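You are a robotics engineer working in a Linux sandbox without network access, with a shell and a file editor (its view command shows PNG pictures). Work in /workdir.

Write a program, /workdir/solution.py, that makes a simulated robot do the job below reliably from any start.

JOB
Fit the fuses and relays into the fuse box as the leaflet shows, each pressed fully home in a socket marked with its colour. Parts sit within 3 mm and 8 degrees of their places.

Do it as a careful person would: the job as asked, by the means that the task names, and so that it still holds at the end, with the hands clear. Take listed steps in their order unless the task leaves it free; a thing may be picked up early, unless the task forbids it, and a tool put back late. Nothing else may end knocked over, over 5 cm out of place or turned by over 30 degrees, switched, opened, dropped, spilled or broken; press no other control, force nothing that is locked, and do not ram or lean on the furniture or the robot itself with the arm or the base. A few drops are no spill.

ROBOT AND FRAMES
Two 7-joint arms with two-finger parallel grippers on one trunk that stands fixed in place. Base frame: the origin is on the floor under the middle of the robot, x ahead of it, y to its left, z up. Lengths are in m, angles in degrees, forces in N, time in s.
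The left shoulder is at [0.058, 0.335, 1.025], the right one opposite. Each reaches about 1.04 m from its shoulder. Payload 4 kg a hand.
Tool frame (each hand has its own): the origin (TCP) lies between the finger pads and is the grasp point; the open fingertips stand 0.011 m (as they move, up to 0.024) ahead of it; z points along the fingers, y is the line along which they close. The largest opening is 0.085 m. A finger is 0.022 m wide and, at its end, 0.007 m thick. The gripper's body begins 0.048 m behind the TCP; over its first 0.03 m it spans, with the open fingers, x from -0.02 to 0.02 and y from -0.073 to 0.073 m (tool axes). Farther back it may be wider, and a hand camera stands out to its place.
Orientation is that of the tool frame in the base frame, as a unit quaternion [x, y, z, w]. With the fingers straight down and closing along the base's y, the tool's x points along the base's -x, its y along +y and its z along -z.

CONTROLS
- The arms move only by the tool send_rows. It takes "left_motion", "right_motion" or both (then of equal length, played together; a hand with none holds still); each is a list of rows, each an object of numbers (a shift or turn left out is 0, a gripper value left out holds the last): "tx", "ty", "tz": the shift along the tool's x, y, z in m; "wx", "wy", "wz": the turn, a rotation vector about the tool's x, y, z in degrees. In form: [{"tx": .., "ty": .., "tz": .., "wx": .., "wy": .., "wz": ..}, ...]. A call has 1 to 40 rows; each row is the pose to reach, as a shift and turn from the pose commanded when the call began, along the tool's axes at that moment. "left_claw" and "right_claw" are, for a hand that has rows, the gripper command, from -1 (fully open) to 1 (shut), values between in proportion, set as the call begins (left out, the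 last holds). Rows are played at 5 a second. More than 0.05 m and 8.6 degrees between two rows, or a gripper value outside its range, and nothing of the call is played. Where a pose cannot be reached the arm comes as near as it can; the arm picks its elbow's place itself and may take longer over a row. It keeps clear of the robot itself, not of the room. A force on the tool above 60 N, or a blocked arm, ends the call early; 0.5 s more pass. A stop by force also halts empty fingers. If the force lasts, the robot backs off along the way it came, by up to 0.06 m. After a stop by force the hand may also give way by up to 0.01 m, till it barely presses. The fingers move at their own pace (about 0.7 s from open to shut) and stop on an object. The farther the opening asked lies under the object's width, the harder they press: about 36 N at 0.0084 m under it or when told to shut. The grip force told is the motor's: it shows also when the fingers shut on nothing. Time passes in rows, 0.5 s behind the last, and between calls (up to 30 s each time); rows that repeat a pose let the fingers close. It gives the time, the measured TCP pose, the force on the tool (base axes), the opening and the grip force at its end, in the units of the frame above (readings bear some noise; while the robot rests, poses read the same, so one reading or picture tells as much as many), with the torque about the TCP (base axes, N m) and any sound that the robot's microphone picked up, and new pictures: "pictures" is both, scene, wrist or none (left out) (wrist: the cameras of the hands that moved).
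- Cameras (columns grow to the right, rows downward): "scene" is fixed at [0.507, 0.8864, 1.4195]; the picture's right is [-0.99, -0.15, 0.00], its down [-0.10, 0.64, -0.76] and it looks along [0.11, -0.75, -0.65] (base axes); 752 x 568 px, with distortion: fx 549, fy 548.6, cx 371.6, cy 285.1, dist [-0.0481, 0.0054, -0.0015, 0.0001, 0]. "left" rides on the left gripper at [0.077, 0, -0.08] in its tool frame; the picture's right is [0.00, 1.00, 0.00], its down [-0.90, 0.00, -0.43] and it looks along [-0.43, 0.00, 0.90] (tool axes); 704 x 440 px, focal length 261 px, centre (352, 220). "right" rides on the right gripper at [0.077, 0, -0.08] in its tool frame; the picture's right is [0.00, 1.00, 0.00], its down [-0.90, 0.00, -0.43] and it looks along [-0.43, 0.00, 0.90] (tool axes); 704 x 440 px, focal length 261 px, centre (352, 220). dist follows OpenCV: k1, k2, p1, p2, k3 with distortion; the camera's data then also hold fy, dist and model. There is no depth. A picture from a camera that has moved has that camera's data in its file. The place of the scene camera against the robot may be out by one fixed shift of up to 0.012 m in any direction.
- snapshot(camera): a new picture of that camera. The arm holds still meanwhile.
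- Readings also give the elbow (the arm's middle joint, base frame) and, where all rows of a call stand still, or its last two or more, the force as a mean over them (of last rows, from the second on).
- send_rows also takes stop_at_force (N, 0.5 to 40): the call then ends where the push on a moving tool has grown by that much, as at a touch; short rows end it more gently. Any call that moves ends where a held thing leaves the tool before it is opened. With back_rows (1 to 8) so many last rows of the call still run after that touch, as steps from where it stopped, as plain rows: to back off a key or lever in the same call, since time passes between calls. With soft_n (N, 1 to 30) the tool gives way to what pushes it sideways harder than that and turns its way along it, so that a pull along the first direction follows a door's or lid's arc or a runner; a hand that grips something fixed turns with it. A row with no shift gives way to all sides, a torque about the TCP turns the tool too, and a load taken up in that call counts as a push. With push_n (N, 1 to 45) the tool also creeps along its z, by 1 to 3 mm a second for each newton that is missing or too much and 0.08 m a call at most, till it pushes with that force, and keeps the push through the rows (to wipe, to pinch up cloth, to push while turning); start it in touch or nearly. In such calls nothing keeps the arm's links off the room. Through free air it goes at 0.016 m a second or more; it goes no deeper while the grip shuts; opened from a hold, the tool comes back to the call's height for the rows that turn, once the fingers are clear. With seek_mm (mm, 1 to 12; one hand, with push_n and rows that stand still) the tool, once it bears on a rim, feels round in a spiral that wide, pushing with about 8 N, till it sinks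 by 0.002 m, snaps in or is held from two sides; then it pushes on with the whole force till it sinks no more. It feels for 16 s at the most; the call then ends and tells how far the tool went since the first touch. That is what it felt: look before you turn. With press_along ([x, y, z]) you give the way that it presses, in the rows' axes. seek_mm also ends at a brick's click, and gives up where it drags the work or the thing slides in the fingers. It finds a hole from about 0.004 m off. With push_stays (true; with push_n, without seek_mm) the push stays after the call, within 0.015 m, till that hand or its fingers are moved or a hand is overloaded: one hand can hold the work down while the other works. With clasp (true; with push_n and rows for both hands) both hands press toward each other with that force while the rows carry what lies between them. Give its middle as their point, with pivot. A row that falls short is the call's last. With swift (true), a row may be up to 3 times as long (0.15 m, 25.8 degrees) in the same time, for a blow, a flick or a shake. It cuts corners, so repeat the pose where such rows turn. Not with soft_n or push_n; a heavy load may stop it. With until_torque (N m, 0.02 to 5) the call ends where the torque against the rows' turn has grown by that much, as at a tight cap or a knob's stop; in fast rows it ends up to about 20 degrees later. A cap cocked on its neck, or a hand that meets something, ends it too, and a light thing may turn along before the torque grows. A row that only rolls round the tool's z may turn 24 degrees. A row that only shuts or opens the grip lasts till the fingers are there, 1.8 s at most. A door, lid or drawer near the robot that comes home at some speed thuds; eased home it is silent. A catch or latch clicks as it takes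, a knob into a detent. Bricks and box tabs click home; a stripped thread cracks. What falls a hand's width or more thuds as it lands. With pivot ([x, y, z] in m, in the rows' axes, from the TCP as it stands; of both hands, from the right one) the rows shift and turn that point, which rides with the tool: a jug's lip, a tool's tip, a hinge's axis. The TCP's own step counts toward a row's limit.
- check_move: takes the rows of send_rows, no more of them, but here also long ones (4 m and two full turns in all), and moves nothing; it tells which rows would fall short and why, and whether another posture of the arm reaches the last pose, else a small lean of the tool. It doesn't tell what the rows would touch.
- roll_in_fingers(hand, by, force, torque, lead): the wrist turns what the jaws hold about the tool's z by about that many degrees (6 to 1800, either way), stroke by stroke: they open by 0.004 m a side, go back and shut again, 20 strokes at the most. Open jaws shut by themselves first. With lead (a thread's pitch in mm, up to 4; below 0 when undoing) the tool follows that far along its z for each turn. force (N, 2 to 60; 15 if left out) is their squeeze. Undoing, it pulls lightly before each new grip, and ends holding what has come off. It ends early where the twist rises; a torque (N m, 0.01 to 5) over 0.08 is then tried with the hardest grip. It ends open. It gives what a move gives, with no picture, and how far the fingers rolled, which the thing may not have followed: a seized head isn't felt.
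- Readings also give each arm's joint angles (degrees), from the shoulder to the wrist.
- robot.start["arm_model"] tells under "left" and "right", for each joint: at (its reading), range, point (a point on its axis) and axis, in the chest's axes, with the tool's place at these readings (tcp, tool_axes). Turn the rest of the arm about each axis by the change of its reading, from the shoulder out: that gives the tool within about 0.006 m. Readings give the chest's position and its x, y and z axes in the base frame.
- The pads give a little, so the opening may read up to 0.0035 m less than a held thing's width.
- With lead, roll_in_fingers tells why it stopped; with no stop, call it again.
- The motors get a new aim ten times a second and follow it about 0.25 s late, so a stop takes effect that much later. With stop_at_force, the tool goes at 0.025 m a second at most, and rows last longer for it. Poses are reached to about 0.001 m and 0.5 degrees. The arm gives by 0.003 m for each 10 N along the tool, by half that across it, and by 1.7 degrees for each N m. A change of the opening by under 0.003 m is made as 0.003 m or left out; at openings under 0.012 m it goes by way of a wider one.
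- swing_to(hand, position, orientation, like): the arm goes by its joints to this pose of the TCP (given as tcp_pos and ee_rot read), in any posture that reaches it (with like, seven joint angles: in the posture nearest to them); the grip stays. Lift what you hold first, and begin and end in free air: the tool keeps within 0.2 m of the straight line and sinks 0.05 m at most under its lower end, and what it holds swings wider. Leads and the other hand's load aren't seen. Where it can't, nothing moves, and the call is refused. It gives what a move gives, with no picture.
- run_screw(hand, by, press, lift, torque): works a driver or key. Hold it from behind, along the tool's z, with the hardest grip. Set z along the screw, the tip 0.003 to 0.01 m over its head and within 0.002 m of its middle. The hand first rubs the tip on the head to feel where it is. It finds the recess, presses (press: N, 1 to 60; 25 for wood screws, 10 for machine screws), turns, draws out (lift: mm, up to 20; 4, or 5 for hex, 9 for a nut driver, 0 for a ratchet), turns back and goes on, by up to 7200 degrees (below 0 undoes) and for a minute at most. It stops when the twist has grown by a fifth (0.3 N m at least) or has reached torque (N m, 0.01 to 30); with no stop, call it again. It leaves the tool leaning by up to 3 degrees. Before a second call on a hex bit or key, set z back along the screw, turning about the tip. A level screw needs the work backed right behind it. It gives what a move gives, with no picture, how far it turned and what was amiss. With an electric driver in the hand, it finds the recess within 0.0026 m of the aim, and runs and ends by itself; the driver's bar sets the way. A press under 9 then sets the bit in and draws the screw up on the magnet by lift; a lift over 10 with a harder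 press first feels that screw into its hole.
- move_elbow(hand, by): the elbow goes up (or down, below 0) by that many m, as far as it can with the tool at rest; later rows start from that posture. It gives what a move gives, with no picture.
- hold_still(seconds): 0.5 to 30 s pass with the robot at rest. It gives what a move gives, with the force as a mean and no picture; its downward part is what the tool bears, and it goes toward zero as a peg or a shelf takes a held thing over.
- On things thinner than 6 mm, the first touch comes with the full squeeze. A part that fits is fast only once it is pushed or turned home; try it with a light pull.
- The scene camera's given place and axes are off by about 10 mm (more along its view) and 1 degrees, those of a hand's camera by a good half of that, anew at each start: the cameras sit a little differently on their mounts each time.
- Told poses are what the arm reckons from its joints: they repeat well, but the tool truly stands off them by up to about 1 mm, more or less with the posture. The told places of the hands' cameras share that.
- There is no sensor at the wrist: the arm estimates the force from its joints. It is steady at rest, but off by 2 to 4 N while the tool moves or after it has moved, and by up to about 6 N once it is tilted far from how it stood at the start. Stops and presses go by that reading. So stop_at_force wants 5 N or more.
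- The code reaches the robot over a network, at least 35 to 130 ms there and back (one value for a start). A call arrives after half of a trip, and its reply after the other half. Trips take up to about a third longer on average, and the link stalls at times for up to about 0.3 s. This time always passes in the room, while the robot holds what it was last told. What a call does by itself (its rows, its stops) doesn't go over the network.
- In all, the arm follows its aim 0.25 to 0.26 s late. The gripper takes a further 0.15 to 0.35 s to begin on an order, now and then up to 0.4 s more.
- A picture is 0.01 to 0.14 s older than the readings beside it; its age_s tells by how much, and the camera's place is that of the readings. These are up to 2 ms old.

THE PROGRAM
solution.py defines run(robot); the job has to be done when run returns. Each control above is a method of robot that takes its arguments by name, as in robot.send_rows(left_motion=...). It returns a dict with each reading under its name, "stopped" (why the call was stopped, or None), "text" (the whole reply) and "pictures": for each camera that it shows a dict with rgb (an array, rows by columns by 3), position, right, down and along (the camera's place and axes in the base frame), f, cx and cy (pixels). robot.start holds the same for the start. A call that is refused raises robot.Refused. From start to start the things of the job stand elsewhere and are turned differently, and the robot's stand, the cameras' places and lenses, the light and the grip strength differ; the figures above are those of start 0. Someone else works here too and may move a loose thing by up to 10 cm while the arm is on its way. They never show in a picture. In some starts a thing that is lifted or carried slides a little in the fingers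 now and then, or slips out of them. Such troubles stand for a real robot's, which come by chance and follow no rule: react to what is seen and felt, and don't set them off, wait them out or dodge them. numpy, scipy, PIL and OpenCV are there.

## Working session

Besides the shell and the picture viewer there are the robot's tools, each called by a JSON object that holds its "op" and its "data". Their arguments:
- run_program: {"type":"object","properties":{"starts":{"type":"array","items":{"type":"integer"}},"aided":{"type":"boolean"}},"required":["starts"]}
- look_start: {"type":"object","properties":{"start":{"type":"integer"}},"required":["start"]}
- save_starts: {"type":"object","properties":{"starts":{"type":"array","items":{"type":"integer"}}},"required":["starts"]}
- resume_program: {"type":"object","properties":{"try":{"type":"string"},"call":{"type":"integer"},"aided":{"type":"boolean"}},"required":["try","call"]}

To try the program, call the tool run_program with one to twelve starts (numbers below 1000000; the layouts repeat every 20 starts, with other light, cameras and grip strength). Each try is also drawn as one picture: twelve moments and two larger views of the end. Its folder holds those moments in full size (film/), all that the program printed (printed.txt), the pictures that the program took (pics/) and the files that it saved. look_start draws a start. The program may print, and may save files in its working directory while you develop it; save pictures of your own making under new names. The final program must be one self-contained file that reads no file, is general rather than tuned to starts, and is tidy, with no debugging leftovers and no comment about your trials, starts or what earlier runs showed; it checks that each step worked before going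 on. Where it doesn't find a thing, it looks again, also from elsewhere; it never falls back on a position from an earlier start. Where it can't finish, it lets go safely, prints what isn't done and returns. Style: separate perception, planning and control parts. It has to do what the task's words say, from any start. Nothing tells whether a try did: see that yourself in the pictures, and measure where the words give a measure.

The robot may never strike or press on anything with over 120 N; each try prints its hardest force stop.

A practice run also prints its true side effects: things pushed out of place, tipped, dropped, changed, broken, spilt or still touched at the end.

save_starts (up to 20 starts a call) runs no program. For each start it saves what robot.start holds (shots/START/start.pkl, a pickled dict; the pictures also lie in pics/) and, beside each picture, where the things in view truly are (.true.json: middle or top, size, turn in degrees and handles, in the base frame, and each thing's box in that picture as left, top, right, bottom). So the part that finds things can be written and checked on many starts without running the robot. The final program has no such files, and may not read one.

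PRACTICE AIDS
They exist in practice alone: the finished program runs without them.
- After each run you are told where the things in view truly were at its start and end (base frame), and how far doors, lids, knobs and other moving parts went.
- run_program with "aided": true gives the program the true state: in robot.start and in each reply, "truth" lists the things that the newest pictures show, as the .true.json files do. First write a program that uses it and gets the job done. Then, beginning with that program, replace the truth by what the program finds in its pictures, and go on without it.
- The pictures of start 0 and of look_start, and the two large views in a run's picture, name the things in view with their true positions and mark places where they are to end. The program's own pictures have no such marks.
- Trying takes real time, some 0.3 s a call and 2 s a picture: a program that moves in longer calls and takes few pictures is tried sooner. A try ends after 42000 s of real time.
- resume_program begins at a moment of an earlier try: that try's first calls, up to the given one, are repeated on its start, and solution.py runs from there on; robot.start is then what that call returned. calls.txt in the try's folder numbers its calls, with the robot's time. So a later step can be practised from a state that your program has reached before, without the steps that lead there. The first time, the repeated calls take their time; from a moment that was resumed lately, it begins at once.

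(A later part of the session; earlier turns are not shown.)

```bash
cd /workdir && cat dev/src/e_plan.py
```

```text
@lru_cache(maxsize=16)
def grip_clouds(width, opening):
    """Points on the pads' corners, the pads, the links and the hand's body, as it shuts from opening to width."""
    (shut, links), (spread, wide_links) = finger_solids(width), finger_solids(opening)
    return (np.vstack([block.corners for block in shut + spread]), skin(shut[::2] + spread, 3 * MM),
            skin(links + wide_links, 4 * MM), skin(HAND_BODY, 8 * MM))


class Room:
    """The space that the terrain leaves for a hand that opens by spread and may sink a little into the ground."""

    def __init__(self, terrain, margin, spread, sink):
        self.near, self.wide = terrain.widened(margin), terrain.widened(margin + 5 * MM)
        self.spread, self.sink = spread, sink

    def takes_pads(self, tools, width):
        fits = np.ones(len(tools), bool)
        for cloud in grip_clouds(width, width + self.spread)[:2]:
            fits[fits] = self.near.clearance(tools[fits], cloud) > -self.sink
        return fits

    def takes_hand(self, tools, width):
        links, body = grip_clouds(width, width + self.spread)[2:]
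        return (self.near.clearance(tools, links) > 2 * MM) & (self.wide.clearance(tools, body) > 4 * MM)


class Grips:
    """The sound ways to hold a kind of part, as tool poses in the part's frame.

    With skew 0 the pads lie on the part's sides, as they must to push it home. With another skew
    they close at that angle and pinch whatever sticks out farthest. The merit grows with the share
    that they cover. For each grip, laid is the tool's pose when the part is let go over a spot, and
    drop is how far the part then has to settle. Grips of one group come from the same direction.
    """

    def __init__(self, kind, skew):
        self.kind, self.skew, thickness = kind, skew, kind.half[2]
        first, closing, _ = about(UP, skew).T
        surface = skin([kind.body, *kind.blades], thickness / 3.5)
        along = surface @ closing
        faces = surface[along > along.max() - 0.5 * MM], surface[along < along.min() + 0.5 * MM]
        self.width, middle = np.ptp(along), closing * (along.max() + along.min()) / 2
        enough = 0.75 if skew else 0.25 if kind is SMALL else 0.4
        brim = min(thickness, 4.5 * MM) if skew else 1.5 * MM
        steps = np.arange(-24 * MM, 24 * MM, max(0.9 * MM, thickness / 5))
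        asides, depths = (grid.ravel() for grid in np.meshgrid(steps, steps))
        rows = []
        for angle, side in itertools.product(range(0, 181, 10 if skew else 6), (1, -1)):
            ahead = about(-closing, angle) @ first
            across = np.cross(side * closing, ahead)
            covers = [np.clip(np.minimum(11 * MM - np.abs(face @ across - asides[:, None]),
                                         depths[:, None] - face @ ahead) / brim, 0, 1) for face in faces]
            share = np.minimum(covers[0].mean(1), covers[1].mean(1)) / enough
            lopsided = np.abs(covers[0] @ faces[0][:, 2]) / (covers[0].sum(1) + 1e-9) / thickness
            off_centre = np.abs(asides - np.mean([face.mean(0) for face in faces], 0) @ across) * bool(skew)
            keep = (share > 0.55) & (depths < (surface @ ahead).max() + 4 * MM)
            tips = middle + asides[keep, None] * across + depths[keep, None] * ahead
            tools = pose(np.column_stack([across, side * closing, ahead]), tips - fingertip_z(self.width) * ahead)
            merits = np.minimum(share, 0.8 + 0.2 * share) - 0.5 * lopsided - 30 * off_centre
            tipping = about(-closing, 0 if 29 < angle < 151 else np.clip(angle, 36, 144) - angle)
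            lowest = np.maximum(tips @ tipping[2] + 11 * MM * abs(across @ tipping[2]), (surface @ tipping[2]).max())
            laid = shifted(pose(tipping) @ tools, np.outer(thickness - lowest, UP))
            rows.append((tools, merits[keep], laid, lowest - thickness, [len(rows)] * len(tips)))
        self.tools, self.merits, self.laid, self.drops, self.groups = (np.concatenate(each) for each in zip(*rows))
        self.for_pushing = (self.tools[:, 0, 2] > np.cos(np.radians(50))) & (self.tools[:, 0, 0] > 0)

    def at(self, frames, room, among):
        """Of the grips among, those whose pads have room on a part at one of the frames, with that frame and the tool pose."""
        among = np.flatnonzero(among)
        frame, grip = np.nonzero(frames[:, 2, :3] @ self.tools[among, :3, 2].T < -np.sin(np.radians(26)))
        tools = frames[frame] @ self.tools[among[grip]]
        fits = np.flatnonzero(np.abs(tools[:, 2, 1]) < 0.6)
        fits = fits[room.takes_pads(tools[fits], self.width)]
        return among[grip[fits]], frame[fits], tools[fits]

    def best_at(self, frames, room, among):
        """For each frame and direction the best grip for which the whole hand has room, and its tool pose."""
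        grip, frame, tools = self.at(frames, room, among)
        order = np.argsort(-self.merits[grip])
        best = order[np.unique(self.groups[grip][order] * len(frames) + frame[order], return_index=True)[1]]
        best = best[room.takes_hand(tools[best], self.width)]
        return grip[best], tools[best]


@lru_cache(maxsize=None)
def grips_of(kind, skew=0):
    return Grips(kind, skew)


@dataclass
class Plan:
    """Where the tool takes hold of a part and where it lets go. The fingers come with the given opening."""
    arm: "Arm"
    part: Part
    pick: np.ndarray
    put: np.ndarray
    grip: np.ndarray
    width: float
    opening: float
    merit: float

    @property
    def least_width(self):
        """Below this opening the fingers do not hold the part; pinched askew, it may turn square."""
        return min(self.width, 2 * self.part.kind.half[1]) - 2 * MM

    @property
    def spare_depth(self):
        """How much less deep the pads could reach and still have a safe hold."""
        kind = self.part.kind
        x, y, z = apply(inverse(self.grip), skin([kind.body, *kind.blades], MM)).T
        depths = np.minimum(11 * MM - np.abs(x), fingertip_z(self.width) - z)
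        return max(min(depths[side > side.max() - 0.5 * MM].max() for side in (y, -y)) - 2.3 * MM, 0)


RELEASE = 5 * MM
PAD_GAP = 1.4 * MM
STROKE = 25 * MM
HEADROOM = 60 * MM


def lean(tools):
    """How far tools point away from straight down, in degrees."""
    return np.degrees(np.arccos(np.clip(-tools[..., 2, 2], -1, 1)))


def ranked(plans):
    return sorted((plan for plan in plans if np.isfinite(plan.merit)), key=lambda plan: -plan.merit)


def seatings(socket, terrain, among):
    """The best of the grips among with which a part can be pushed home in the socket, and their tool poses."""
    grips = grips_of(socket.kind)
    room = Room(terrain, 2 * MM, RELEASE, -0.4 * MM)
    return grips.best_at(socket.seat @ socket.kind.symmetries, room, among & grips.for_pushing)


def has_room(put, kind, terrain):
    """Whether a hand that has pushed a part home at that pose is clear of its surroundings."""
    room, width = Room(terrain, MM, RELEASE, 0.0), 2 * kind.half[1]
    return room.takes_pads(put[None], width)[0] and room.takes_hand(put[None], width)[0]


def plan_fits(part, socket, terrain, arms):
    """The ways to take the part from where it lies straight into the socket, the best first."""
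    grips, room, plans = grips_of(part.kind), Room(terrain, 2 * MM, 8 * MM, 0.6 * MM), []
    for frame in part.frame @ part.kind.symmetries:
        free = grips.at(frame[None], room, grips.for_pushing)[0]
        grip, puts = seatings(socket, terrain, np.isin(np.arange(len(grips.tools)), free))
        fits = room.takes_hand(frame @ grips.tools[grip], grips.width)
        grip, picks, puts = grip[fits], frame @ grips.tools[grip[fits]], puts[fits]
        for arm in arms:
            strain = arm.chain.strains(picks) + arm.chain.strains(puts)
            merits = grips.merits[grip] - 0.3 * strain - 0.008 * np.abs(lean(puts) - 30)
            plans += [Plan(arm, part, *poses, grips.width, grips.width + room.spread, merit)
                      for *poses, merit in zip(picks, puts, grips.tools[grip], merits)]
    return ranked(plans)


def free_spots(kind, terrain):
    """Poses of a part lying flat on open, level ground."""
    places = np.array(list(itertools.product(np.arange(-0.125, 0.15, 0.015), np.arange(-0.5, 0.501, 0.02), [0.0])))
    places[:, 2] = ground_z(places)
    around = terrain.widened(kind.half[1] + 0.018).under(places)
    places = places[(around < places[:, 2] + MM) & (places[:, 2] < 0)] + kind.half[2] * UP
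    return pose(about(UP, np.arange(0, 360, 30.0)) @ about([1, 0, 0], 180), places[:, None]).reshape(-1, 4, 4)


def handy_spots(part, socket, terrain, arms, avoid):
    """Free spots with their merits: high where an arm could take the part on to its socket."""
    grips, spots = grips_of(part.kind), free_spots(part.kind, terrain)
    merits = -2 - 3 * np.linalg.norm(spots[:, :2, 3] - [-0.05, 0.2 * np.sign(socket.place[1] + 0.02)], axis=1)
    grip, puts = seatings(socket, terrain, grips.drops < 0.5 * MM)
    coarse, cloud = terrain.widened(0.014), hand_cloud(round(grips.width / MM) + 8)
    for arm in arms:
        strain = np.maximum(arm.chain.strains(puts), arm.chain.strains(raised(puts, HEADROOM))) + 0.02 * np.abs(lean(puts) - 32)
        if np.isfinite(strain).any():
            picks = spots @ grips.tools[grip[strain.argmin()]]
            some = np.flatnonzero(arm.chain.within_reach(picks))
            some = some[coarse.clearance(picks[some], cloud[cloud[:, 2] < -0.01]) > 6 * MM]
            some = some[::len(some) // 250 + 1]
            merits[some] = np.maximum(merits[some], -0.5 * (strain.min() + arm.chain.strains(picks[some])))
    off_tray, behind_box = spots[:, 2, 3] - part.kind.half[2] < FLOOR_Z - MM, BEHIND_BOX.holds(spots[:, :3, 3])
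    for tool in avoid:
        merits -= np.linalg.norm(spots[:, :3, 3] - tool[:3, 3], axis=1) < 0.04
    return spots, merits - 0.5 * off_tray - 9 * behind_box - 1.5 * np.linalg.norm(spots[:, :3, 3] - part.place, axis=1)


def best_laying(arm, tools, merits, width, room):
    """Of the tool poses at the spots, the best for which there is room and reach, with its merit."""
    some = np.flatnonzero(arm.chain.within_reach(tools))
    some = some[np.argsort(-merits[some])[:40]]
    some = some[room.takes_pads(tools[some], width)]
    some = some[room.takes_hand(tools[some], width)][:12]
    worth = merits[some] - 0.3 * arm.chain.strains(tools[some])
    return (tools[some[worth.argmax()]], worth.max()) if len(some) else (None, -np.inf)


def plan_moves(part, socket, terrain, arms, avoid):
    """The ways to lay the part down where it is easier to take, away from the tool poses to avoid, the best first."""
    spots, spot_merits = handy_spots(part, socket, terrain, arms, avoid)
    spot_room = Room(terrain, 4 * MM, 8 * MM, 0.0)
    roomy, tight = Room(terrain, 2 * MM, 8 * MM, 0.6 * MM), Room(terrain, 1 * MM, 4 * MM, 0.6 * MM)
    for skews, room in itertools.product(([0], range(15, 180, 15)), (roomy, tight)):
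        takes = []
        for grips in (grips_of(part.kind, skew) for skew in skews):
            grip, picks = grips.best_at(part.frame @ part.kind.symmetries, room, grips.drops < 1)
            for arm in arms:
                merits = grips.merits[grip] - 40 * grips.drops[grip] - 0.3 * arm.chain.strains(picks) - 0.003 * lean(picks)
                takes += [(merit, arm, grips, i, pick) for merit, i, pick in zip(merits, grip, picks) if np.isfinite(merit)]
        takes, plans = sorted(takes, key=lambda take: -take[0]), []
        for merit, arm, grips, i, pick in takes[::len(takes) // 20 + 1]:
            put, worth = best_laying(arm, raised(spots @ grips.laid[i], 0.4 * MM), spot_merits, grips.width, spot_room)
            plans.append(Plan(arm, part, pick, put, grips.tools[i], grips.width, grips.width + room.spread, merit + worth))
        if ranked(plans):
            return ranked(plans)
    return []


def fingertip_at(places, axes):
    """Poses of a leaning tool whose shut fingers have their lowest edge at the places."""
    return pose(axes, places - axes @ [-11 * MM, 0, fingertip_z(0)])


def plan_drags(part, terrain, arms):
    """The ways to draw a part into the open with the slanted end of the shut fingers laid over its far edge."""
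    body = apply(part.frame, skin([part.kind.body], MM))
    top, foot = body[body[:, 2] > body[:, 2].max() - MM], part.place + 0.8 * (body - part.place)
    slant, overlap, shares = 25.0, 2 * MM, np.linspace(0, 1, 6)
    rings = (about(UP, np.arange(0, 360, 15.0))[:, :, 0] * np.linspace(1.3, 2.5, 4)[:, None, None]).reshape(-1, 3)
    rooms, plans = [Room(terrain, margin, 0.0, 0.0) for margin in (0.0, MM, 2 * MM)], []
    for heading, offset in itertools.product(range(0, 360, 15), np.linspace(-0.8, 0.8, 7) * part.kind.half[1]):
        way, aside, _ = about(UP, heading).T
        under = top[np.abs((top - part.place) @ aside - offset) < 6 * MM] - part.place
        path = shares[:, None] * STROKE * way
        if not len(under) or terrain.clearance(pose(place=path[1:]), foot).min() < -MM:
            continue
        edge = part.place + ((under @ way).min() - overlap) * way + offset * aside
        edge[2] = top[:, 2].max() - overlap * np.tan(np.radians(slant))
        tools = fingertip_at(edge + path, tool_axes(heading, slant))
        leeway = sum(room.takes_pads(tools[:3], 0.0).all() for room in rooms)
        if leeway and rooms[0].takes_hand(tools, 0.0).all():
            around = part.place + path[-1] + rings * part.kind.half[1]
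            merit = 3 * np.mean(terrain.under(around) < body[:, 2].min() + MM) + 0.3 * leeway - 30 * abs(offset)
            plans.append((merit, tools[0], tools[-1]))
    plans = sorted(plans, key=lambda plan: -plan[0])[:30]
    return ranked(Plan(arm, part, pick, put, inverse(part.frame) @ pick, 0.0, 0.0, merit - 0.3 * strain)
                  for arm in arms
                  for (merit, pick, put), strain in zip(plans, arm.chain.strains(np.array([plan[1] for plan in plans]))))


def plan_press(socket, arms):
    """The arm and tool pose that put the shut fingers' edge on the top of a part that is home."""
    top = np.array([*socket.place, socket.part_block.high[2]])
    tools = fingertip_at(top, np.array([tool_axes(heading, tilt) for heading in (0, 20, -20) for tilt in (10, 18, 26)]))
    costs = np.array([arm.chain.strains(tools) + 0.02 * lean(tools) for arm in arms])
    arm, tool = np.unravel_index(costs.argmin(), costs.shape)
    return arms[arm], tools[tool]


def clear_of(terrain, tool):
    """The tool pose, raised if need be so that the shut fingers stay well over everything."""
    return raised(tool, max(0.035 - terrain.widened(0.03).clearance(tool[None], hand_cloud(4))[0], 0))


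def pad_lift(plan, tool, terrain):
    """How far the tool must be raised so that the pads do not scrape on anything as they shut or open."""
    return max(PAD_GAP - terrain.clearance(tool[None], grip_clouds(plan.width, plan.opening)[1])[0], 0)


def withdrawn(tool, distance):
    """The tool pose drawn back upward in the plane of its pads."""
    return shifted(tool, distance * unit(UP - tool[2, 1] * tool[:3, 1]))


def side_step(arm, tool, terrain):
    """A pose beside the tool's that gives its camera a second, different sight of what lies under it."""
    tools = shifted(tool, 0.055 * np.outer([1, -1], unit(tool[:3, 1] * [1, 1, 0])))
    lifts = np.maximum(0.02 - terrain.widened(0.015).clearance(tools, hand_cloud(40)), 0)
    tools = shifted(tools, lifts[:, None] * UP)
    return tools[np.argmin(arm.chain.strains(tools) + 20 * lifts)]


def watch_poses(watcher, holder, kind, frame, blocks, terrain):
    """Poses from which the watcher's camera sees the held part well and from another side than the holder's."""
    tool, points = holder.pose, apply(frame, skin([kind.body, kind.plug], kind.half[2]))
    target = apply(frame, np.array([[kind.half[0], 0, 0]]))[0]
    axes = np.array([tool_axes(heading, tilt) for heading in range(-120, 121, 15) for tilt in (45, 60, 75)])
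    tools = np.concatenate([looking_at(target, axes, distance) for distance in (0.18, 0.21, 0.25, 0.3)])
    tools = tools[terrain.widened(0.02).clearance(tools, hand_cloud(round(FULL_OPENING / MM))) > 0.015]
    eyes = (tools @ CAMERA_IN_TOOL)[:, :3, 3]
    hand = finger_solids(holder.opening + MM)[0] + HAND_BODY + [Block.mm((-20, 20), (-60, 60), (-90, -18))]
    shown = np.array([np.mean(in_line_of_sight(eye, points, blocks)
                              & in_line_of_sight(local, apply(inverse(tool), points), hand))
                      for eye, local in zip(eyes, apply(inverse(tool), eyes))])
    sights, own = unit(target - eyes), unit(target - (tool @ CAMERA_IN_TOOL)[:3, 3])
    joints, strains = watcher.chain.postures(tools)
    merits = (2 * shown + np.linalg.norm(np.cross(sights, own), axis=1) + np.hypot(*sights[:, :2].T)
              - 0.3 * strains - 5 * np.linalg.norm(target - eyes, axis=1))
    for posture in holder.chain.follow([np.array([raised(tool, -0.02), raised(tool, 0.04)])], holder.joints)[0][0]:
        merits[arms_apart(watcher.chain, joints, holder.chain, posture) < 0.018] = -np.inf
    return [tools[i] for i in np.argsort(-merits) if np.isfinite(merits[i])]
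```

```bash
cd /workdir && cat dev/src/f_arm.py; cat dev/debug.py; cat dev/stress.py
```

```text
# ======================================================================================
# Control: one arm
# ======================================================================================

STIFFNESS = 1500.0
HOVER = 0.04
BERTH = 0.028


class Hitch(Exception):
    """A step did not go as planned; the job recovers and tries again."""


class Arm:
    """One arm with its hand and camera. Poses and forces are in the box frame; load is what it holds (tool frame)."""

    def __init__(self, robot, hand, base):
        self.robot, self.hand, self.side = robot, hand, HANDS[hand]
        self.chain = Chain(robot.start, hand, base)
        self.calibration, self.mask_margin = Calibration(base), 20
        self.other = None
        self.reading = robot.start
        self.load = NO_POINTS

    def read(self, name):
        return np.array(self.reading[f"{self.hand}_{name}"])

    @property
    def told(self):
        """The tool's pose in the robot's base frame."""
        return pose(Rotation.from_quat(self.read("ee_rot")).as_matrix(), self.read("tcp_pos"))

    @property
    def pose(self):
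        return self.calibration.tool(self.told, self.chain.leverage(self.joints))

    @property
    def mount(self):
        return self.calibration.frames()[0]

    @property
    def joints(self):
        return np.radians(self.read("joint angles"))

    @property
    def opening(self):
        return float(self.read("opening"))

    @property
    def force(self):
        return self.chain.base[:3, :3] @ self.read("wrist_force")

    @property
    def heard_snap(self):
        return any(sound in str(self.reading.get("heard")) for sound in ("snap", "click"))

    @property
    def rest(self):
        return self.chain.base @ pose(tool_axes(-25 * self.side, 20), [0.42, 0.5 * self.side, 0.98])

    @property
    def is_at_rest(self):
        return gap_between(self.pose, self.rest)[0] < 0.02

    def rows(self, path, origin=None):
        """Rows toward the poses. Taken from the measured pose, they also make up for the arm's last miss."""
        steps = inverse(self.pose if origin is None else origin) @ np.array(path)
        values = np.hstack([steps[:, :3, 3], np.degrees(unwound(turn_of(steps[:, :3, :3])))])
        return {f"{self.hand}_motion": [dict(zip(("tx", "ty", "tz", "wx", "wy", "wz"), row)) for row in values.tolist()]}

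    def call(self, control, **arguments):
        try:
            return getattr(self.robot, control)(**arguments)
        except self.robot.Refused as refusal:
            raise Hitch(f"the {self.hand} arm refused: {refusal}") from refusal

    def send(self, path, opening=None, origin=None, **options):
        """One call along the path; an opening of 0 grips. Tells why it was stopped, if it was."""
        if opening is not None:
            options[f"{self.hand}_claw"] = float(np.clip(1 - 2 * opening / FULL_OPENING, -1, 1))
        self.reading = self.call("send_rows", **self.rows(path, origin), **options)
        return self.reading["stopped"]

    def glide(self, goal, step=0.015, **options):
        return self.send(straight_path(self.pose, goal, step), **options)

    def set_fingers(self, opening):
        """Opens or shuts the fingers and waits until they are there or hold something."""
        for _ in range(4):
            self.send([self.pose] * 3, opening)
            if abs(self.opening - opening) < MM or self.opening > opening and self.read("grasp_force") > 15:
                return

    def tug(self, origin=None):
        """Pulls lightly upward. Tells whether the hand came free; if not, it lets up again."""
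        start = self.pose
        self.send([raised(start, height * MM) for height in (2.5, 5, 5)], origin=origin)
        dbg("note", text="tug%.1f" % ((self.pose[2, 3] - start[2, 3]) * 1e3))
        if self.pose[2, 3] - start[2, 3] > 1.8 * MM:
            return True
        self.send([self.pose] * 2, origin=raised(start, 5 * MM))
        return False

    def play(self, path, opening=None):
        """Follows a path through free air, in as many calls as it takes."""
        while len(path):
            turned = np.array([gap_between(self.pose, p)[1] for p in path[:40]])
            count = int(np.argmax(np.r_[turned, 180] > 165))
            stopped = self.send(path[:count], opening)
            if stopped or gap_between(self.pose, path[count - 1])[0] > 0.012:
                raise Hitch(f"the {self.hand} arm did not get where it was sent ({stopped or 'out of reach'})")
            path = path[count:]

    def lean_on(self, force):
        """Has the robot itself press down with that force, which may be more than a Push can give, yielding sideways."""
        self.send([self.pose] * 18, push_n=force, soft_n=1, press_along=(-UP @ self.pose[:3, :3]).tolist())

    def reaches(self, path):
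        """Asks the robot whether the arm can follow the path."""
        some = np.array(path)[::-1][::len(path) // 40 + 1][::-1]
        try:
            return "fall short" not in self.call("check_move", **self.rows(some))["text"]
        except Hitch:
            return False

    def travel(self, goal, terrain, opening=None, then=()):
        """Goes to the goal over everything in the way, in a posture that also reaches the poses in then."""
        wide, goals = terrain.widened(BERTH), np.array([goal, *then])
        if not self.can_reach(goals):
            raise Hitch(f"the {self.hand} arm does not reach there")
        self.raise_elbow(beyond=50)
        if self.try_routes(goals, wide, opening, make_room=True):
            return
        if self.raise_elbow(beyond=10) and self.try_routes(goals, wide, opening, make_room=True):
            return
        self.change_posture(goal, wide)
        if not self.try_routes(goals, wide, opening, make_room=True):
            raise Hitch(f"there is no way for the {self.hand} arm")

    def try_routes(self, goals, wide, opening=None, make_room=False):
        """Goes to the first of the goals if there is a way; with make_room the other arm may be sent out of it."""
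        widths = {round(width / MM) for width in (self.opening, opening) if width is not None}
        cloud = np.vstack([self.load] + [hand_cloud(width) for width in widths])
        for path, trail in itertools.islice(routes(self.chain, self.joints, self.pose, goals, wide, cloud), 5):
            if make_room and not self.passes(trail):
                make_room = False
                self.other.retire(wide)
            if self.passes(trail) and self.reaches([*path, *goals[1:]]):
                self.play(path, opening)
                return True
        return False

    def passes(self, trail):
        return arms_apart(self.chain, trail, self.other.chain, self.other.joints).min() > 0.012

    def retire(self, wide):
        """Goes to its own side of the table, if there is a way."""
        if not self.is_at_rest and not self.try_routes(self.rest[None], wide):
            self.raise_elbow(beyond=10)
            self.try_routes(self.rest[None], wide)

    def raise_elbow(self, beyond):
        """Brings the elbow back up if it has swung down by more than that many degrees. Tells whether it had."""
        if self.chain.swivel(self.joints) < beyond:
            return False
        dbg("note", text=f"ELBOW{self.hand[0]}{self.chain.swivel(self.joints):.0f}")
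        self.reading = self.call("move_elbow", hand=self.hand, by=0.3)
        return True

    def change_posture(self, goal, wide):
        """Swings, high over the tray, into the posture that suits the goal."""
        self.other.retire(wide)
        near, high = (pose(end[:3, :3], [min(end[0, 3], -0.06), end[1, 3], 0.18]) for end in (self.pose, goal))
        if not self.try_routes(near[None], wide):
            self.glide(raised(self.pose, max(0.18 - self.pose[2, 3], 0)), 0.04)
        like = self.chain.follow([straight_path(goal, high)], self.chain.postures(goal[None])[0])[0][0][-1]
        told = inverse(self.chain.base) @ self.chain.forward(like[None])[0][0]
        dbg("swing", hand=self.hand, goal=goal)
        self.reading = self.call("swing_to", hand=self.hand, position=told[:3, 3].tolist(),
                                 orientation=Rotation.from_matrix(told[:3, :3]).as_quat().tolist(),
                                 like=np.degrees(like).tolist())

    def sight(self, edges):
        return Sight(self.told, self.chain.leverage(self.joints), edges)

    def learn(self, sights, opening=None):
        self.calibration.learn(sights, opening)
        self.chain.base = self.calibration.frames()[1]
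        dbg("learn", hand=self.hand, state=self.calibration.state, guessed=self.calibration.guessed_base)

    def move_box(self, box):
        """Takes the box's newly found pose as the box frame."""
        self.calibration.guessed_base = inverse(box) @ self.calibration.guessed_base
        self.calibration.allow_for_creep(3 * MM)
        self.chain.base = self.calibration.frames()[1]
        dbg("learn", hand=self.hand, state=self.calibration.state, guessed=self.calibration.guessed_base)

    def can_reach(self, goal):
        return bool(np.isfinite(self.chain.strains(goal)).all())

    def look(self):
        """A view from the hand's camera, with both hands and the other arm masked out."""
        view = View(self.call("snapshot", camera=self.hand)["pictures"][self.hand], self.pose @ self.mount)
        pads, links = finger_solids(self.opening)
        view.hide(pads, self.pose, self.mask_margin)
        view.hide(links + HAND_BODY[:1], self.pose, self.mask_margin + 4)
        view.hide(sum(finger_solids(self.other.opening), HAND_BODY), self.other.pose, self.mask_margin + 3)
        middles, radii = self.other.chain.spheres(self.other.joints[None])
        limbs = np.linalg.norm(middles[0] - self.other.pose[:3, 3], axis=1) > 0.2
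        view.hide_spheres(middles[0, limbs], radii[limbs])
        return view


class Push:
    """Presses an arm's tool straight down against the arm's own springiness, and lets up again at the end.

    It keeps the tool's orientation and gives way sideways, so that the tray is not shoved.
    """

    def __init__(self, arm):
        self.arm, self.start, self.aim, self.idle = arm, arm.pose, arm.pose, arm.force
        self.snapped, self.hardest = False, 0.0

    def __enter__(self):
        return self

    def __exit__(self, *_):
        if self.aim is not None:
            self.arm.send(straight_path(self.aim, self.arm.pose, 0.015), origin=self.aim)

    @property
    def force(self):
        return self.arm.force - self.idle

    @property
    def sunk(self):
        return self.start[2, 3] - self.arm.pose[2, 3]

    def deeper(self, by, sway=0.0):
        """Aims lower; with sway, it then rubs to and fro along the box's x so that the blades find their slot."""
        aside = 0.8 * self.force * [1, 1, 0] / STIFFNESS * (self.force[2] > 5)
        rot = self.start[:3, :3] @ self.arm.pose[:3, :3].T @ self.aim[:3, :3]
        origin, self.aim = self.aim, pose(rot, self.aim[:3, 3] + aside - by * UP)
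        rubs = [shifted(self.aim, [share * sway, 0, 0]) for share in (-0.5, -1, -1, -0.3, 0.4, 1, 1, 0.4, 0) if sway]
        stopped = self.arm.send([*straight_path(origin, self.aim, 3 * MM), *rubs], origin=origin)
        self.snapped, self.hardest = self.snapped or self.arm.heard_snap, max(self.hardest, self.force[2])
        dbg("push", sunk=self.sunk, force=self.force, off=(self.arm.pose - self.start)[:3, 3] * 1e3,
            turn=gap_between(self.arm.pose, self.start)[1], snapped=self.snapped, sway=sway)
        if stopped:
            self.aim = None

    def home(self, depth, lead_in=-np.inf):
        """Pushes ever harder until the part snaps in, it is stopped or at its limit, or the tool has sunk by depth.

        The limit is low as long as the tool has not sunk by lead_in.
        """
        for _ in range(16):
            limit = 47 if self.sunk > lead_in else 18
            if self.snapped or self.aim is None or self.force[2] > limit or self.sunk > depth:
                break
            self.deeper(4 * MM)


# ---- development wrapper
import pickle as _pk, time as _tm, traceback as _tb
_LOG = []
_N = [0]
import copy as _cp
_print = print
def print(*a):
    if not str(a[0]).startswith('trying'): _print(*a)
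def dbg(tag, **kw):
    _LOG.append(dict(tag=tag, n=_N[0], **_cp.deepcopy(kw)))
    if tag == 'hitch' and sum(l.get('tag') == 'hitch' for l in _LOG) > _MAX: raise SystemExit
_MAX = 14
class _Spy:
    def __init__(s, robot):
        s._r = robot; s.start = robot.start; s.Refused = robot.Refused; s._keep('start', {}, robot.start)
    def _keep(s, name, kw, r):
        c = {k: v for k, v in r.items() if k != 'pictures'}
        c['pictures'] = {k: {a: (b if a != 'rgb' else None) for a, b in p.items()} for k, p in r.get('pictures', {}).items()}
        _LOG.append(dict(call=name, n=_N[0], args=kw, reply=c, cpu=_tm.process_time(), wall=_tm.time()))
    def __getattr__(s, name):
        def f(**kw):
            _N[0] += 1
            r = getattr(s._r, name)(**kw); s._keep(name, kw, r); return r
        return f
_run = run
def run(robot):
    try: _run(_Spy(robot))
    except SystemExit: print('too many hitches')
    except Exception: print(_tb.format_exc()[-900:])
    finally:
        _pk.dump(_LOG, open('log.pkl', 'wb'))
        print('calls', _N[0], 'cpu %.0f' % _tm.process_time(), 'wall %.0f' % (_tm.time() - _LOG[0]['wall']), 'hitches', sum(l.get('tag') == 'hitch' for l in _LOG))


# ---- stress wrapper: forced drops over the box and weak pushes
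_MAX = 60
_rng = np.random.default_rng(int(_tm.time() * 1e3) % 2 ** 31)
_dropped = set()
_fit, _home, _keep = Job.fit, Push.home, _Spy._keep
def _stress_fit(self, socket):
    plan = self.in_hand; arm = plan.arm
    if socket not in _dropped and _rng.random() < {RELAY: 0.25, LARGE: 0.45, SMALL: 0.6}[socket.kind] and len(self.parts) + 1 == len(self.open_sockets) and not any(p.is_on_box for p in self.parts):
        _dropped.add(socket)
        goal = shifted(plan.put, [*_rng.uniform(-0.025, 0.025, 2), socket.kind.blade_length + HOVER + _rng.uniform(0, 0.02)])
        arm.travel(goal, self.terrain())
        arm.set_fingers(arm.opening + 0.02); arm.set_fingers(0.0)
        dbg('note', text='DROPPED')
        self.check_hold()
    _dropped.add(socket)
    _fit(self, socket)
def _stress_home(self, depth, lead_in=-np.inf):
    if _rng.random() > (0.2 if lead_in > 0 else 0.4): return _home(self, depth, lead_in)
    dbg('note', text='WEAK')
    for _ in range(5):
        if self.snapped or self.aim is None or self.force[2] > 9 or self.sunk > depth: break
        self.deeper(2.5 * MM)
def _stress_keep(s, name, kw, r):
    _keep(s, name, kw, r)
    if _N[0] > 1700 and name == 'snapshot': raise SystemExit
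Job.fit, Push.home, _Spy._keep = _stress_fit, _stress_home, _stress_keep
```

```bash
cd /workdir && cat dev/src/d_kin.py
```

```text
# ======================================================================================
# Planning: reach, clearance, grasps
# ======================================================================================

class Chain:
    """Kinematics of one arm, from the robot's own arm model. base is the robot's pose in the box frame."""

    SEEDS = np.radians([[0, 40, swivel, 75, 0, 55, roll] for swivel in (-25, 20) for roll in (-110, 0, 120)])

    def __init__(self, start, hand, base):
        self.base, self.side = base, HANDS[hand]
        model = start["arm_model"][hand]
        chest = pose(np.array(start["chest axes"]).T, start["chest position"])
        self.zero = np.radians(model["at"])
        self.low, self.high = np.radians(model["range"]).T + np.radians([[7], [-7]])
        self.low[3] += np.radians(8)
        self.points = apply(chest, np.array(model["point"]))
        self.axes = unit(np.array(model["axis"]) @ chest[:3, :3].T)
        self.tool = chest @ pose(turn(turn_of(np.array(model["tool_axes"]).T)), model["tcp"])
        self.cross = np.cross(np.eye(3), self.axes[:, None])

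    def forward(self, joints):
        """Tool poses, joint places and joint axes for rows of joint angles."""
        count = len(joints)
        angles = (joints - self.zero)[..., None, None]
        steps = np.eye(3) + np.sin(angles) * self.cross + (1 - np.cos(angles)) * (self.cross @ self.cross)
        rot, shift = np.tile(self.base[:3, :3], (count, 1, 1)), self.base[:3, 3]
        points, axes = np.empty((count, 7, 3)), np.empty((count, 7, 3))
        for i in range(7):
            points[:, i], axes[:, i] = rot @ self.points[i] + shift, rot @ self.axes[i]
            rot = rot @ steps[:, i]
            shift = points[:, i] - rot @ self.points[i]
        return pose(rot, shift) @ self.tool, points, axes

    def jacobian(self, joints):
        tools, points, axes = self.forward(joints)
        return tools, np.concatenate([np.cross(axes, tools[:, None, :3, 3] - points), axes], 2).transpose(0, 2, 1)

    def leverage(self, joints):
        """How a small turn of each joint shifts and turns the tool along its own axes."""
        tools, jac = self.jacobian(joints[None])
        return np.kron(np.eye(2), tools[0, :3, :3].T) @ jac[0]

    def bend(self, joints):
        """Each joint's angle as a share of its range, from -1 to 1."""
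        return (2 * joints - self.low - self.high) / (self.high - self.low)

    def strain(self, joints):
        """How awkward postures are: joints near their ends, the elbow swung aside, the wrist straight or bent back."""
        back = np.clip(1 - joints[..., 5] / 0.45, 0, 1) + (joints[..., 4] / 2.4) ** 4
        return (self.bend(joints) ** 4).sum(-1) + 0.3 * joints[..., 2] ** 2 + 0.4 * back

    def swivel(self, joints):
        """How far the elbow has swung away from its highest place, in degrees."""
        shoulder, elbow, wrist = self.forward(joints[None])[1][0, [1, 3, 5]]
        normal, upright = (unit(np.cross(wrist - shoulder, way)) for way in (elbow - shoulder, UP))
        return np.degrees(np.arccos(np.clip(normal @ upright, -1, 1)))

    def solve(self, goals, joints, rounds=30, easing=0.15):
        """Damped least squares from the given joints; returns the joints and what is left of the error.

        With easing the joints also keep away from their ends.
        """
        scale = np.array([1, 1, 1, 0.3, 0.3, 0.3])
        for left in range(rounds, -1, -1):
            tools, jac = self.jacobian(joints)
            miss = scale * np.concatenate([goals[:, :3, 3] - tools[:, :3, 3],
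                                           turn_of(goals[:, :3, :3] @ tools[:, :3, :3].transpose(0, 2, 1))], 1)
            size = np.linalg.norm(miss, axis=1)
            if not left:
                return joints, size
            jac, bend = jac * scale[:, None], self.bend(joints) * bool(easing)
            free = (jac * np.clip(1 - bend ** 6, 0.02, 1)[:, None]).transpose(0, 2, 1)
            ease = -easing * (left > 4) * (bend ** 3 + bend * [0, 0, 2, 0, 0.2, 0, 0])
            miss = miss * np.minimum(1, 0.12 / (size + 1e-9))[:, None] - (jac @ ease[..., None])[..., 0]
            step = (free @ np.linalg.solve(jac @ free + 1e-4 * np.eye(6), miss[..., None]))[..., 0] + ease
            step *= np.minimum(1, 0.5 / (np.abs(step).max(1, keepdims=True) + 1e-9))
            joints = np.clip(joints + step, self.low, self.high)

    def within_reach(self, goals):
        """A quick test: whether the wrist would stand neither too near to the shoulder nor too far from it."""
        wrists = apply(goals, apply(inverse(self.tool), self.points[5:6]))[:, 0]
        distance = np.linalg.norm(wrists - apply(self.base, self.points[1:2]), axis=1)
        return (distance > 0.25) & (distance < 0.725)

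    def postures(self, goals):
        """The easiest posture for each goal and its cost, which is infinite out of reach."""
        seeds = len(self.SEEDS)
        joints, miss = self.solve(np.repeat(goals, seeds, 0), np.tile(self.SEEDS, (len(goals), 1)))
        cost = np.where(miss < MM, self.strain(joints), np.inf).reshape(-1, seeds)
        best = cost.argmin(1)
        return joints.reshape(-1, seeds, 7)[np.arange(len(goals)), best], cost.min(1)

    def strains(self, goals):
        """How hard each goal is on the arm, the more so across the body; infinite out of reach."""
        goals = goals.reshape(-1, 4, 4)
        costs, near = np.full(len(goals), np.inf), self.within_reach(goals)
        if near.any():
            costs[near] = self.postures(goals[near])[1]
        across = np.maximum(-self.side * apply(inverse(self.base), goals[:, :3, 3])[:, 1], 0)
        return costs + (across / 0.27) ** 4

    def follow(self, paths, joints):
        """For each path the postures along it, with the joints moving as little as they can, and the largest miss."""
        rows = np.arange(max(map(len, paths)))
        joints, steps = np.tile(joints, (len(paths), 1)), []
        for goals in np.stack([path[np.minimum(rows, len(path) - 1)] for path in paths], 1):
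            steps.append(self.solve(goals, joints, rounds=3, easing=0.0))
            joints = steps[-1][0]
        trails, misses = (np.stack(each, 1) for each in zip(*steps))
        return [trail[:len(path)] for trail, path in zip(trails, paths)], misses.max(1)

    def sweeps(self, joints, goal):
        """The tool's paths to the goal if all joints turned evenly, one for each way the wrist can be bent there."""
        best = self.postures(goal[None])[0][0]
        mirrored = (best * [1, 1, 1, 1, 1, -1, 1] + np.pi * np.array([1, 1, 1, 1, 2, 1, 2])) % (2 * np.pi) - np.pi
        paths = []
        for end in self.solve(np.array([goal, goal]), np.clip([best, mirrored], self.low, self.high), 12, 0.05)[0]:
            tools = self.forward(np.linspace(joints, end, 100))[0]
            turns = np.linalg.norm(turn_of(tools[1:, :3, :3] @ tools[:-1, :3, :3].transpose(0, 2, 1)), axis=1)
            rows = np.cumsum(np.maximum(np.linalg.norm(np.diff(tools[:, :3, 3], axis=0), axis=1) / 0.04, turns / 0.13))
            shares = np.interp(eased(int(rows[-1]) + 2) * rows[-1], np.r_[0, rows], np.linspace(0, 1, 100))
            path = self.forward(joints + shares[:, None] * (end - joints))[0]
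            if gap_between(path[-1], goal)[0] < MM and gap_between(path[-1], goal)[1] < 0.3:
                paths.append(np.concatenate([path[:-1], goal[None]]))
        return paths

    def spheres(self, joints):
        """Middles and radii of spheres that enclose the arm and its hand, for rows of joint angles."""
        tools, points, _ = self.forward(joints)
        share = np.linspace(0, 1, 6)[:, None]
        limbs = [points[:, None, a] * (1 - share) + points[:, None, b] * share for a, b in ((1, 3), (3, 5))]
        hand = MM * np.array([[0, 0, 5, 30], [0, 38, -15, 28], [0, -38, -15, 28], [0, 40, -60, 36], [0, -40, -60, 36],
                              [72, 0, -98, 30], [-30, 0, -100, 36], [0, 0, -110, 42], [50, 22, -150, 38],
                              [50, -22, -150, 38], [0, 0, -160, 45], [0, 0, -210, 50], [0, 0, -260, 55]])
        return np.concatenate(limbs + [apply(tools, hand[:, :3])], 1), np.r_[np.full(12, 0.06), hand[:, 3]]


def arms_apart(chain, joints, other_chain, other_joints):
    """The gap between one arm in each of several postures and the other arm."""
    (mine, my_radii), (theirs, their_radii) = chain.spheres(joints), other_chain.spheres(other_joints[None])
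    apart = np.linalg.norm(mine[:, :, None] - theirs[:, None], axis=-1) - my_radii[:, None] - their_radii
    return apart.min((1, 2))


def eased(count):
    """Shares of a way for count rows, with a slow end."""
    steps = np.r_[np.ones(max(count - 2, 0)), [0.7, 0.3][-min(count, 2):]]
    return np.cumsum(steps) / steps.sum()


def straight_path(start, goal, step=0.045, extra_roll=0.0, pivot=(0, 0, 0)):
    """Poses from start to goal. The pivot (tool frame) goes straight; the tool tips over and rolls on the way."""
    z0, z1 = start[:3, 2], goal[:3, 2]
    tip = unit(np.cross(z0, z1)) * np.arctan2(np.linalg.norm(np.cross(z0, z1)), z0 @ z1)
    roll = turn_of((turn(tip) @ start[:3, :3]).T @ goal[:3, :3])[2] + extra_roll
    begin, end = apply(np.array([start, goal]), np.array([pivot], float))[:, 0]
    angle = np.hypot(np.linalg.norm(tip), roll)
    rows = max((np.linalg.norm(end - begin) + angle * np.linalg.norm(pivot)) / step, np.degrees(angle) / 8.2)
    share = eased(int(np.ceil(rows)) + 1)[:, None]
    rot = turn(share * tip) @ start[:3, :3] @ turn(share * roll * UP)
    return pose(rot, begin + share * (end - begin) - rot @ pivot)


def looking_at(target, axes, distance):
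    """The tool pose with the given axes whose camera looks at target from that distance."""
    camera = axes @ CAMERA_IN_TOOL[:3, :3]
    return pose(axes, target - camera[..., 2] * distance - axes @ CAMERA_IN_TOOL[:3, 3])


@lru_cache(maxsize=64)
def hand_cloud(opening_mm):
    """A few points on the hand's surface, in the tool frame."""
    pads, links = finger_solids(opening_mm * MM)
    return np.vstack([skin(pads, 12 * MM), skin(links + HAND_BODY, 25 * MM)])


class Terrain:
    """A height map of the table, the tray, the box and the parts, in the box frame."""

    ORIGIN, SIZE = np.array([-0.35, -0.85]), (750, 1700)

    def __init__(self, heights=None):
        if heights is None:
            xs = self.ORIGIN[0] + MM * np.arange(self.SIZE[0], dtype=np.float32)
            leaflet = np.clip((xs - TRAY.high[0]) * 1.7, 0, 0.27)
            self.heights = np.repeat((TABLE_Z + leaflet)[:, None], self.SIZE[1], 1).astype(np.float32)
            self.add([TRAY, PLATE, HOUSING, *RIMS, *RAILS, *FITTINGS, *box_blocks(leaflet_sockets())])
        else:
            self.heights = heights

    def cells(self, points):
        index = np.int32((points[..., :2] - self.ORIGIN) / MM + 0.5)
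        return np.clip(index[..., 0], 0, self.SIZE[0] - 1), np.clip(index[..., 1], 0, self.SIZE[1] - 1)

    def add(self, blocks, frame=np.eye(4)):
        for block in blocks:
            corners = apply(frame, block.corners)
            outline = cv2.convexHull(np.stack(self.cells(corners)[::-1], 1))
            left, top, width, height = cv2.boundingRect(outline)
            mask = cv2.fillConvexPoly(np.zeros((height, width), np.uint8), outline - [left, top], 1) > 0
            patch = self.heights[top:top + height, left:left + width]
            patch[mask] = np.maximum(patch[mask], corners[:, 2].max())

    def with_parts(self, parts):
        terrain = Terrain(self.heights.copy())
        for part in parts:
            terrain.add([part.kind.body, part.kind.plug], part.frame)
        return terrain

    def widened(self, by):
        return Terrain(cv2.dilate(self.heights, np.ones((2 * round(by / MM) + 1,) * 2, np.uint8)))

    def under(self, points):
        return self.heights[self.cells(points)]

    def clearance(self, frames, cloud):
        """How far the cloud, carried by each frame, could sink before it touches."""
        gaps = []
        for some in np.array_split(frames, len(frames) * len(cloud) // 200000 + 1):
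            points = apply(some, cloud)
            gaps.append((points[..., 2] - self.under(points)).min(-1))
        return np.concatenate(gaps)


def arched(path, terrain, cloud, margin=0.025):
    """The path raised clear of the terrain, leaving its first pose and reaching its last one vertically."""
    need = np.maximum(margin - terrain.clearance(path, cloud), 0)
    order = np.arange(len(path))
    lift = np.maximum(need[None] - 0.012 * np.maximum(np.abs(order - order[:, None]) - 1, 0), 0).max(1)
    poses = [path[0]]
    for target in [*shifted(path, lift[:, None] * UP), path[-1]]:
        distance, angle = gap_between(poses[-1], target)
        if distance > 0.048:
            pieces = int(distance / 0.04) + 1
            way = (target - poses[-1])[:3, 3]
            poses += [shifted(poses[-1], way * k / pieces) for k in range(1, pieces)]
        if distance > 0.1 * MM or angle > 0.02:
            poses.append(target)
    return np.array(poses[1:] + [path[-1]])


def routes(chain, joints, start, goals, terrain, cloud):
    """Ways from start to the first goal from which the arm can go on to the others, each with the arm's postures.

    The tool may have to roll the long way round or go by a stop, so that no joint meets its end.
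    """
    def feasible(ways):
        paths = [arched(np.concatenate([start[None], way]), terrain, cloud) for way in ways]
        trails, misses = chain.follow([np.concatenate([path, goals]) for path in paths], joints)
        for path, trail, miss in zip(paths, trails, misses):
            limbs = chain.spheres(trail)[0][:, :12]
            if miss < 0.004 and (limbs[..., 2] - terrain.under(limbs)).min() > 0.075:
                off_table = np.maximum(min(start[0, 3], goals[0, 0, 3], TRAY.low[0]) - path[:, 0, 3].min(), 0)
                yield chain.strain(trail[-1]) + len(path) / 50 + 10 * off_table, path, trail

    def rolling(a, b):
        return sorted((straight_path(a, b, extra_roll=roll) for roll in (0, 2 * np.pi, -2 * np.pi)), key=len)[:2]

    found = sorted(feasible(rolling(start, goals[0]) + chain.sweeps(joints, goals[0])), key=lambda route: route[0])
    fair = chain.postures(goals[-1:])[1][0] + 1.2
    yield from (route[1:] for route in found if route[0] < fair)
    middle = (start[:3, 3] + goals[0][:3, 3]) / 2
    place = [min(middle[0], -0.02), middle[1], max(middle[2], 0.08)]
    stops = [pose(tool_axes(heading, tilt), place) for heading, tilt in ((0, 10), (70, 35), (-70, 35))]
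    detours = [np.concatenate(legs) for stop in stops
               for legs in itertools.product(rolling(start, stop)[:1] + chain.sweeps(joints, stop), rolling(stop, goals[0]))]
    others = [route for route in found if route[0] >= fair] + list(feasible(detours))
    yield from (route[1:] for route in sorted(others, key=lambda route: route[0]))
```

```bash
cd /workdir && ls; ls start0/pics; ls runs/021_start306; cat runs/021_start306/printed.txt | head; ls runs/021_start306/film; cat shots/0/pics/*scene*.true.json | head -80
```

```text
dev
pics
runs
shots
solution.py
start0
000_left.json
000_left.png
000_right.json
000_right.png
000_scene.json
000_scene.png
calls.txt
film
film.png
log.pkl
pics
printed.txt
solution.py
calls 931 cpu 90 wall 1656 hitches 0
00_0s.png
01_35s.png
02_73s.png
03_145s.png
04_204s.png
05_288s.png
06_449s.png
07_616s.png
08_802s.png
09_941s.png
10_1105s.png
11_1279s.png
{"time_s": 0.0, "things": [{"name": "ten amp fuse", "centre": [0.557, 0.112, 0.748], "size": [0.005, 0.019, 0.019], "yaw": -102.0, "tilt": 90, "foot_top_z": [0.745, 0.75], "box": [412, 279, 424, 288]}, {"name": "fifteen amp fuse", "centre": [0.713, 0.551, 0.743], "size": [0.005, 0.019, 0.019], "yaw": 63.0, "tilt": 90, "foot_top_z": [0.74, 0.745], "box": [259, 478, 278, 496]}, {"name": "five amp fuse", "centre": [0.714, 0.503, 0.743], "size": [0.005, 0.019, 0.019], "yaw": -132.0, "tilt": 90, "foot_top_z": [0.74, 0.745], "box": [268, 449, 286, 465]}, {"name": "twenty amp fuse", "centre": [0.815, 0.402, 0.748], "size": [0.005, 0.019, 0.019], "yaw": 110.0, "tilt": 90, "foot_top_z": [0.745, 0.75], "box": [226, 381, 239, 393]}, {"name": "thirty amp fuse", "centre": [0.689, 0.314, 0.748], "size": [0.005, 0.019, 0.019], "yaw": 10.0, "tilt": 90, "foot_top_z": [0.745, 0.75], "box": [319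, 350, 331, 360]}, {"name": "fifteen amp fuse", "centre": [0.758, 0.232, 0.748], "size": [0.005, 0.019, 0.019], "yaw": 116.0, "tilt": 90, "foot_top_z": [0.745, 0.75], "box": [290, 310, 303, 320]}, {"name": "ten amp fuse", "centre": [0.805, 0.36, 0.748], "size": [0.005, 0.019, 0.019], "yaw": 27.0, "tilt": 90, "foot_top_z": [0.745, 0.75], "box": [240, 361, 255, 374]}, {"name": "thirty amp fuse", "centre": [0.613, 0.45, 0.748], "size": [0.005, 0.019, 0.019], "yaw": 115.0, "tilt": 90, "foot_top_z": [0.745, 0.75], "box": [348, 424, 363, 439]}, {"name": "five amp fuse", "centre": [0.635, 0.382, 0.748], "size": [0.005, 0.019, 0.019], "yaw": 97.0, "tilt": 90, "foot_top_z": [0.745, 0.75], "box": [343, 386, 357, 398]}, {"name": "twenty amp fuse", "centre": [0.788, 0.266, 0.748], "size": [0.005, 0.019, 0.019], "yaw": 76.0, "tilt": 90, "foot_top_z": [0.745, 0.75], "box": [268, 321, 282, 332]}, {"name": "large forty amp fuse", "centre": [0.732, -0.172, 0.749], "size": [0.009, 0.028, 0.034], "yaw": -31.0, "tilt": 90, "foot_top_z": [0.745, 0.754], "box": [346, 190, 364, 201]}, {"name": "large sixty amp fuse", "centre": [0.51, -0.2, 0.744], "size": [0.009, 0.028, 0.034], "yaw": -11.0, "tilt": 90, "foot_top_z": [0.74, 0.749], "box": [444, 194, 460, 205]}, {"name": "large fifty amp fuse", "centre": [0.798, -0.147, 0.749], "size": [0.009, 0.028, 0.034], "yaw": 149.0, "tilt": 90, "foot_top_z": [0.745, 0.754], "box": [314, 191, 332, 203]}, {"name": "large forty amp fuse", "centre": [0.65, -0.275, 0.749], "size": [0.009, 0.028, 0.034], "yaw": 77.0, "tilt": 90, "foot_top_z": [0.745, 0.754], "box": [388, 170, 403, 180]}, {"name": "horn relay", "centre": [0.562, -0.14, 0.759], "size": [0.028, 0.028, 0.038], "yaw": -167.0, "tilt": 90, "foot_top_z": [0.745, 0.773], "box": [418, 196, 437, 214]}, {"name":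 "fan relay", "centre": [0.746, -0.279, 0.759], "size": [0.028, 0.028, 0.038], "yaw": 166.0, "tilt": 90, "foot_top_z": [0.745, 0.773], "box": [347, 159, 365, 176]}]}
```

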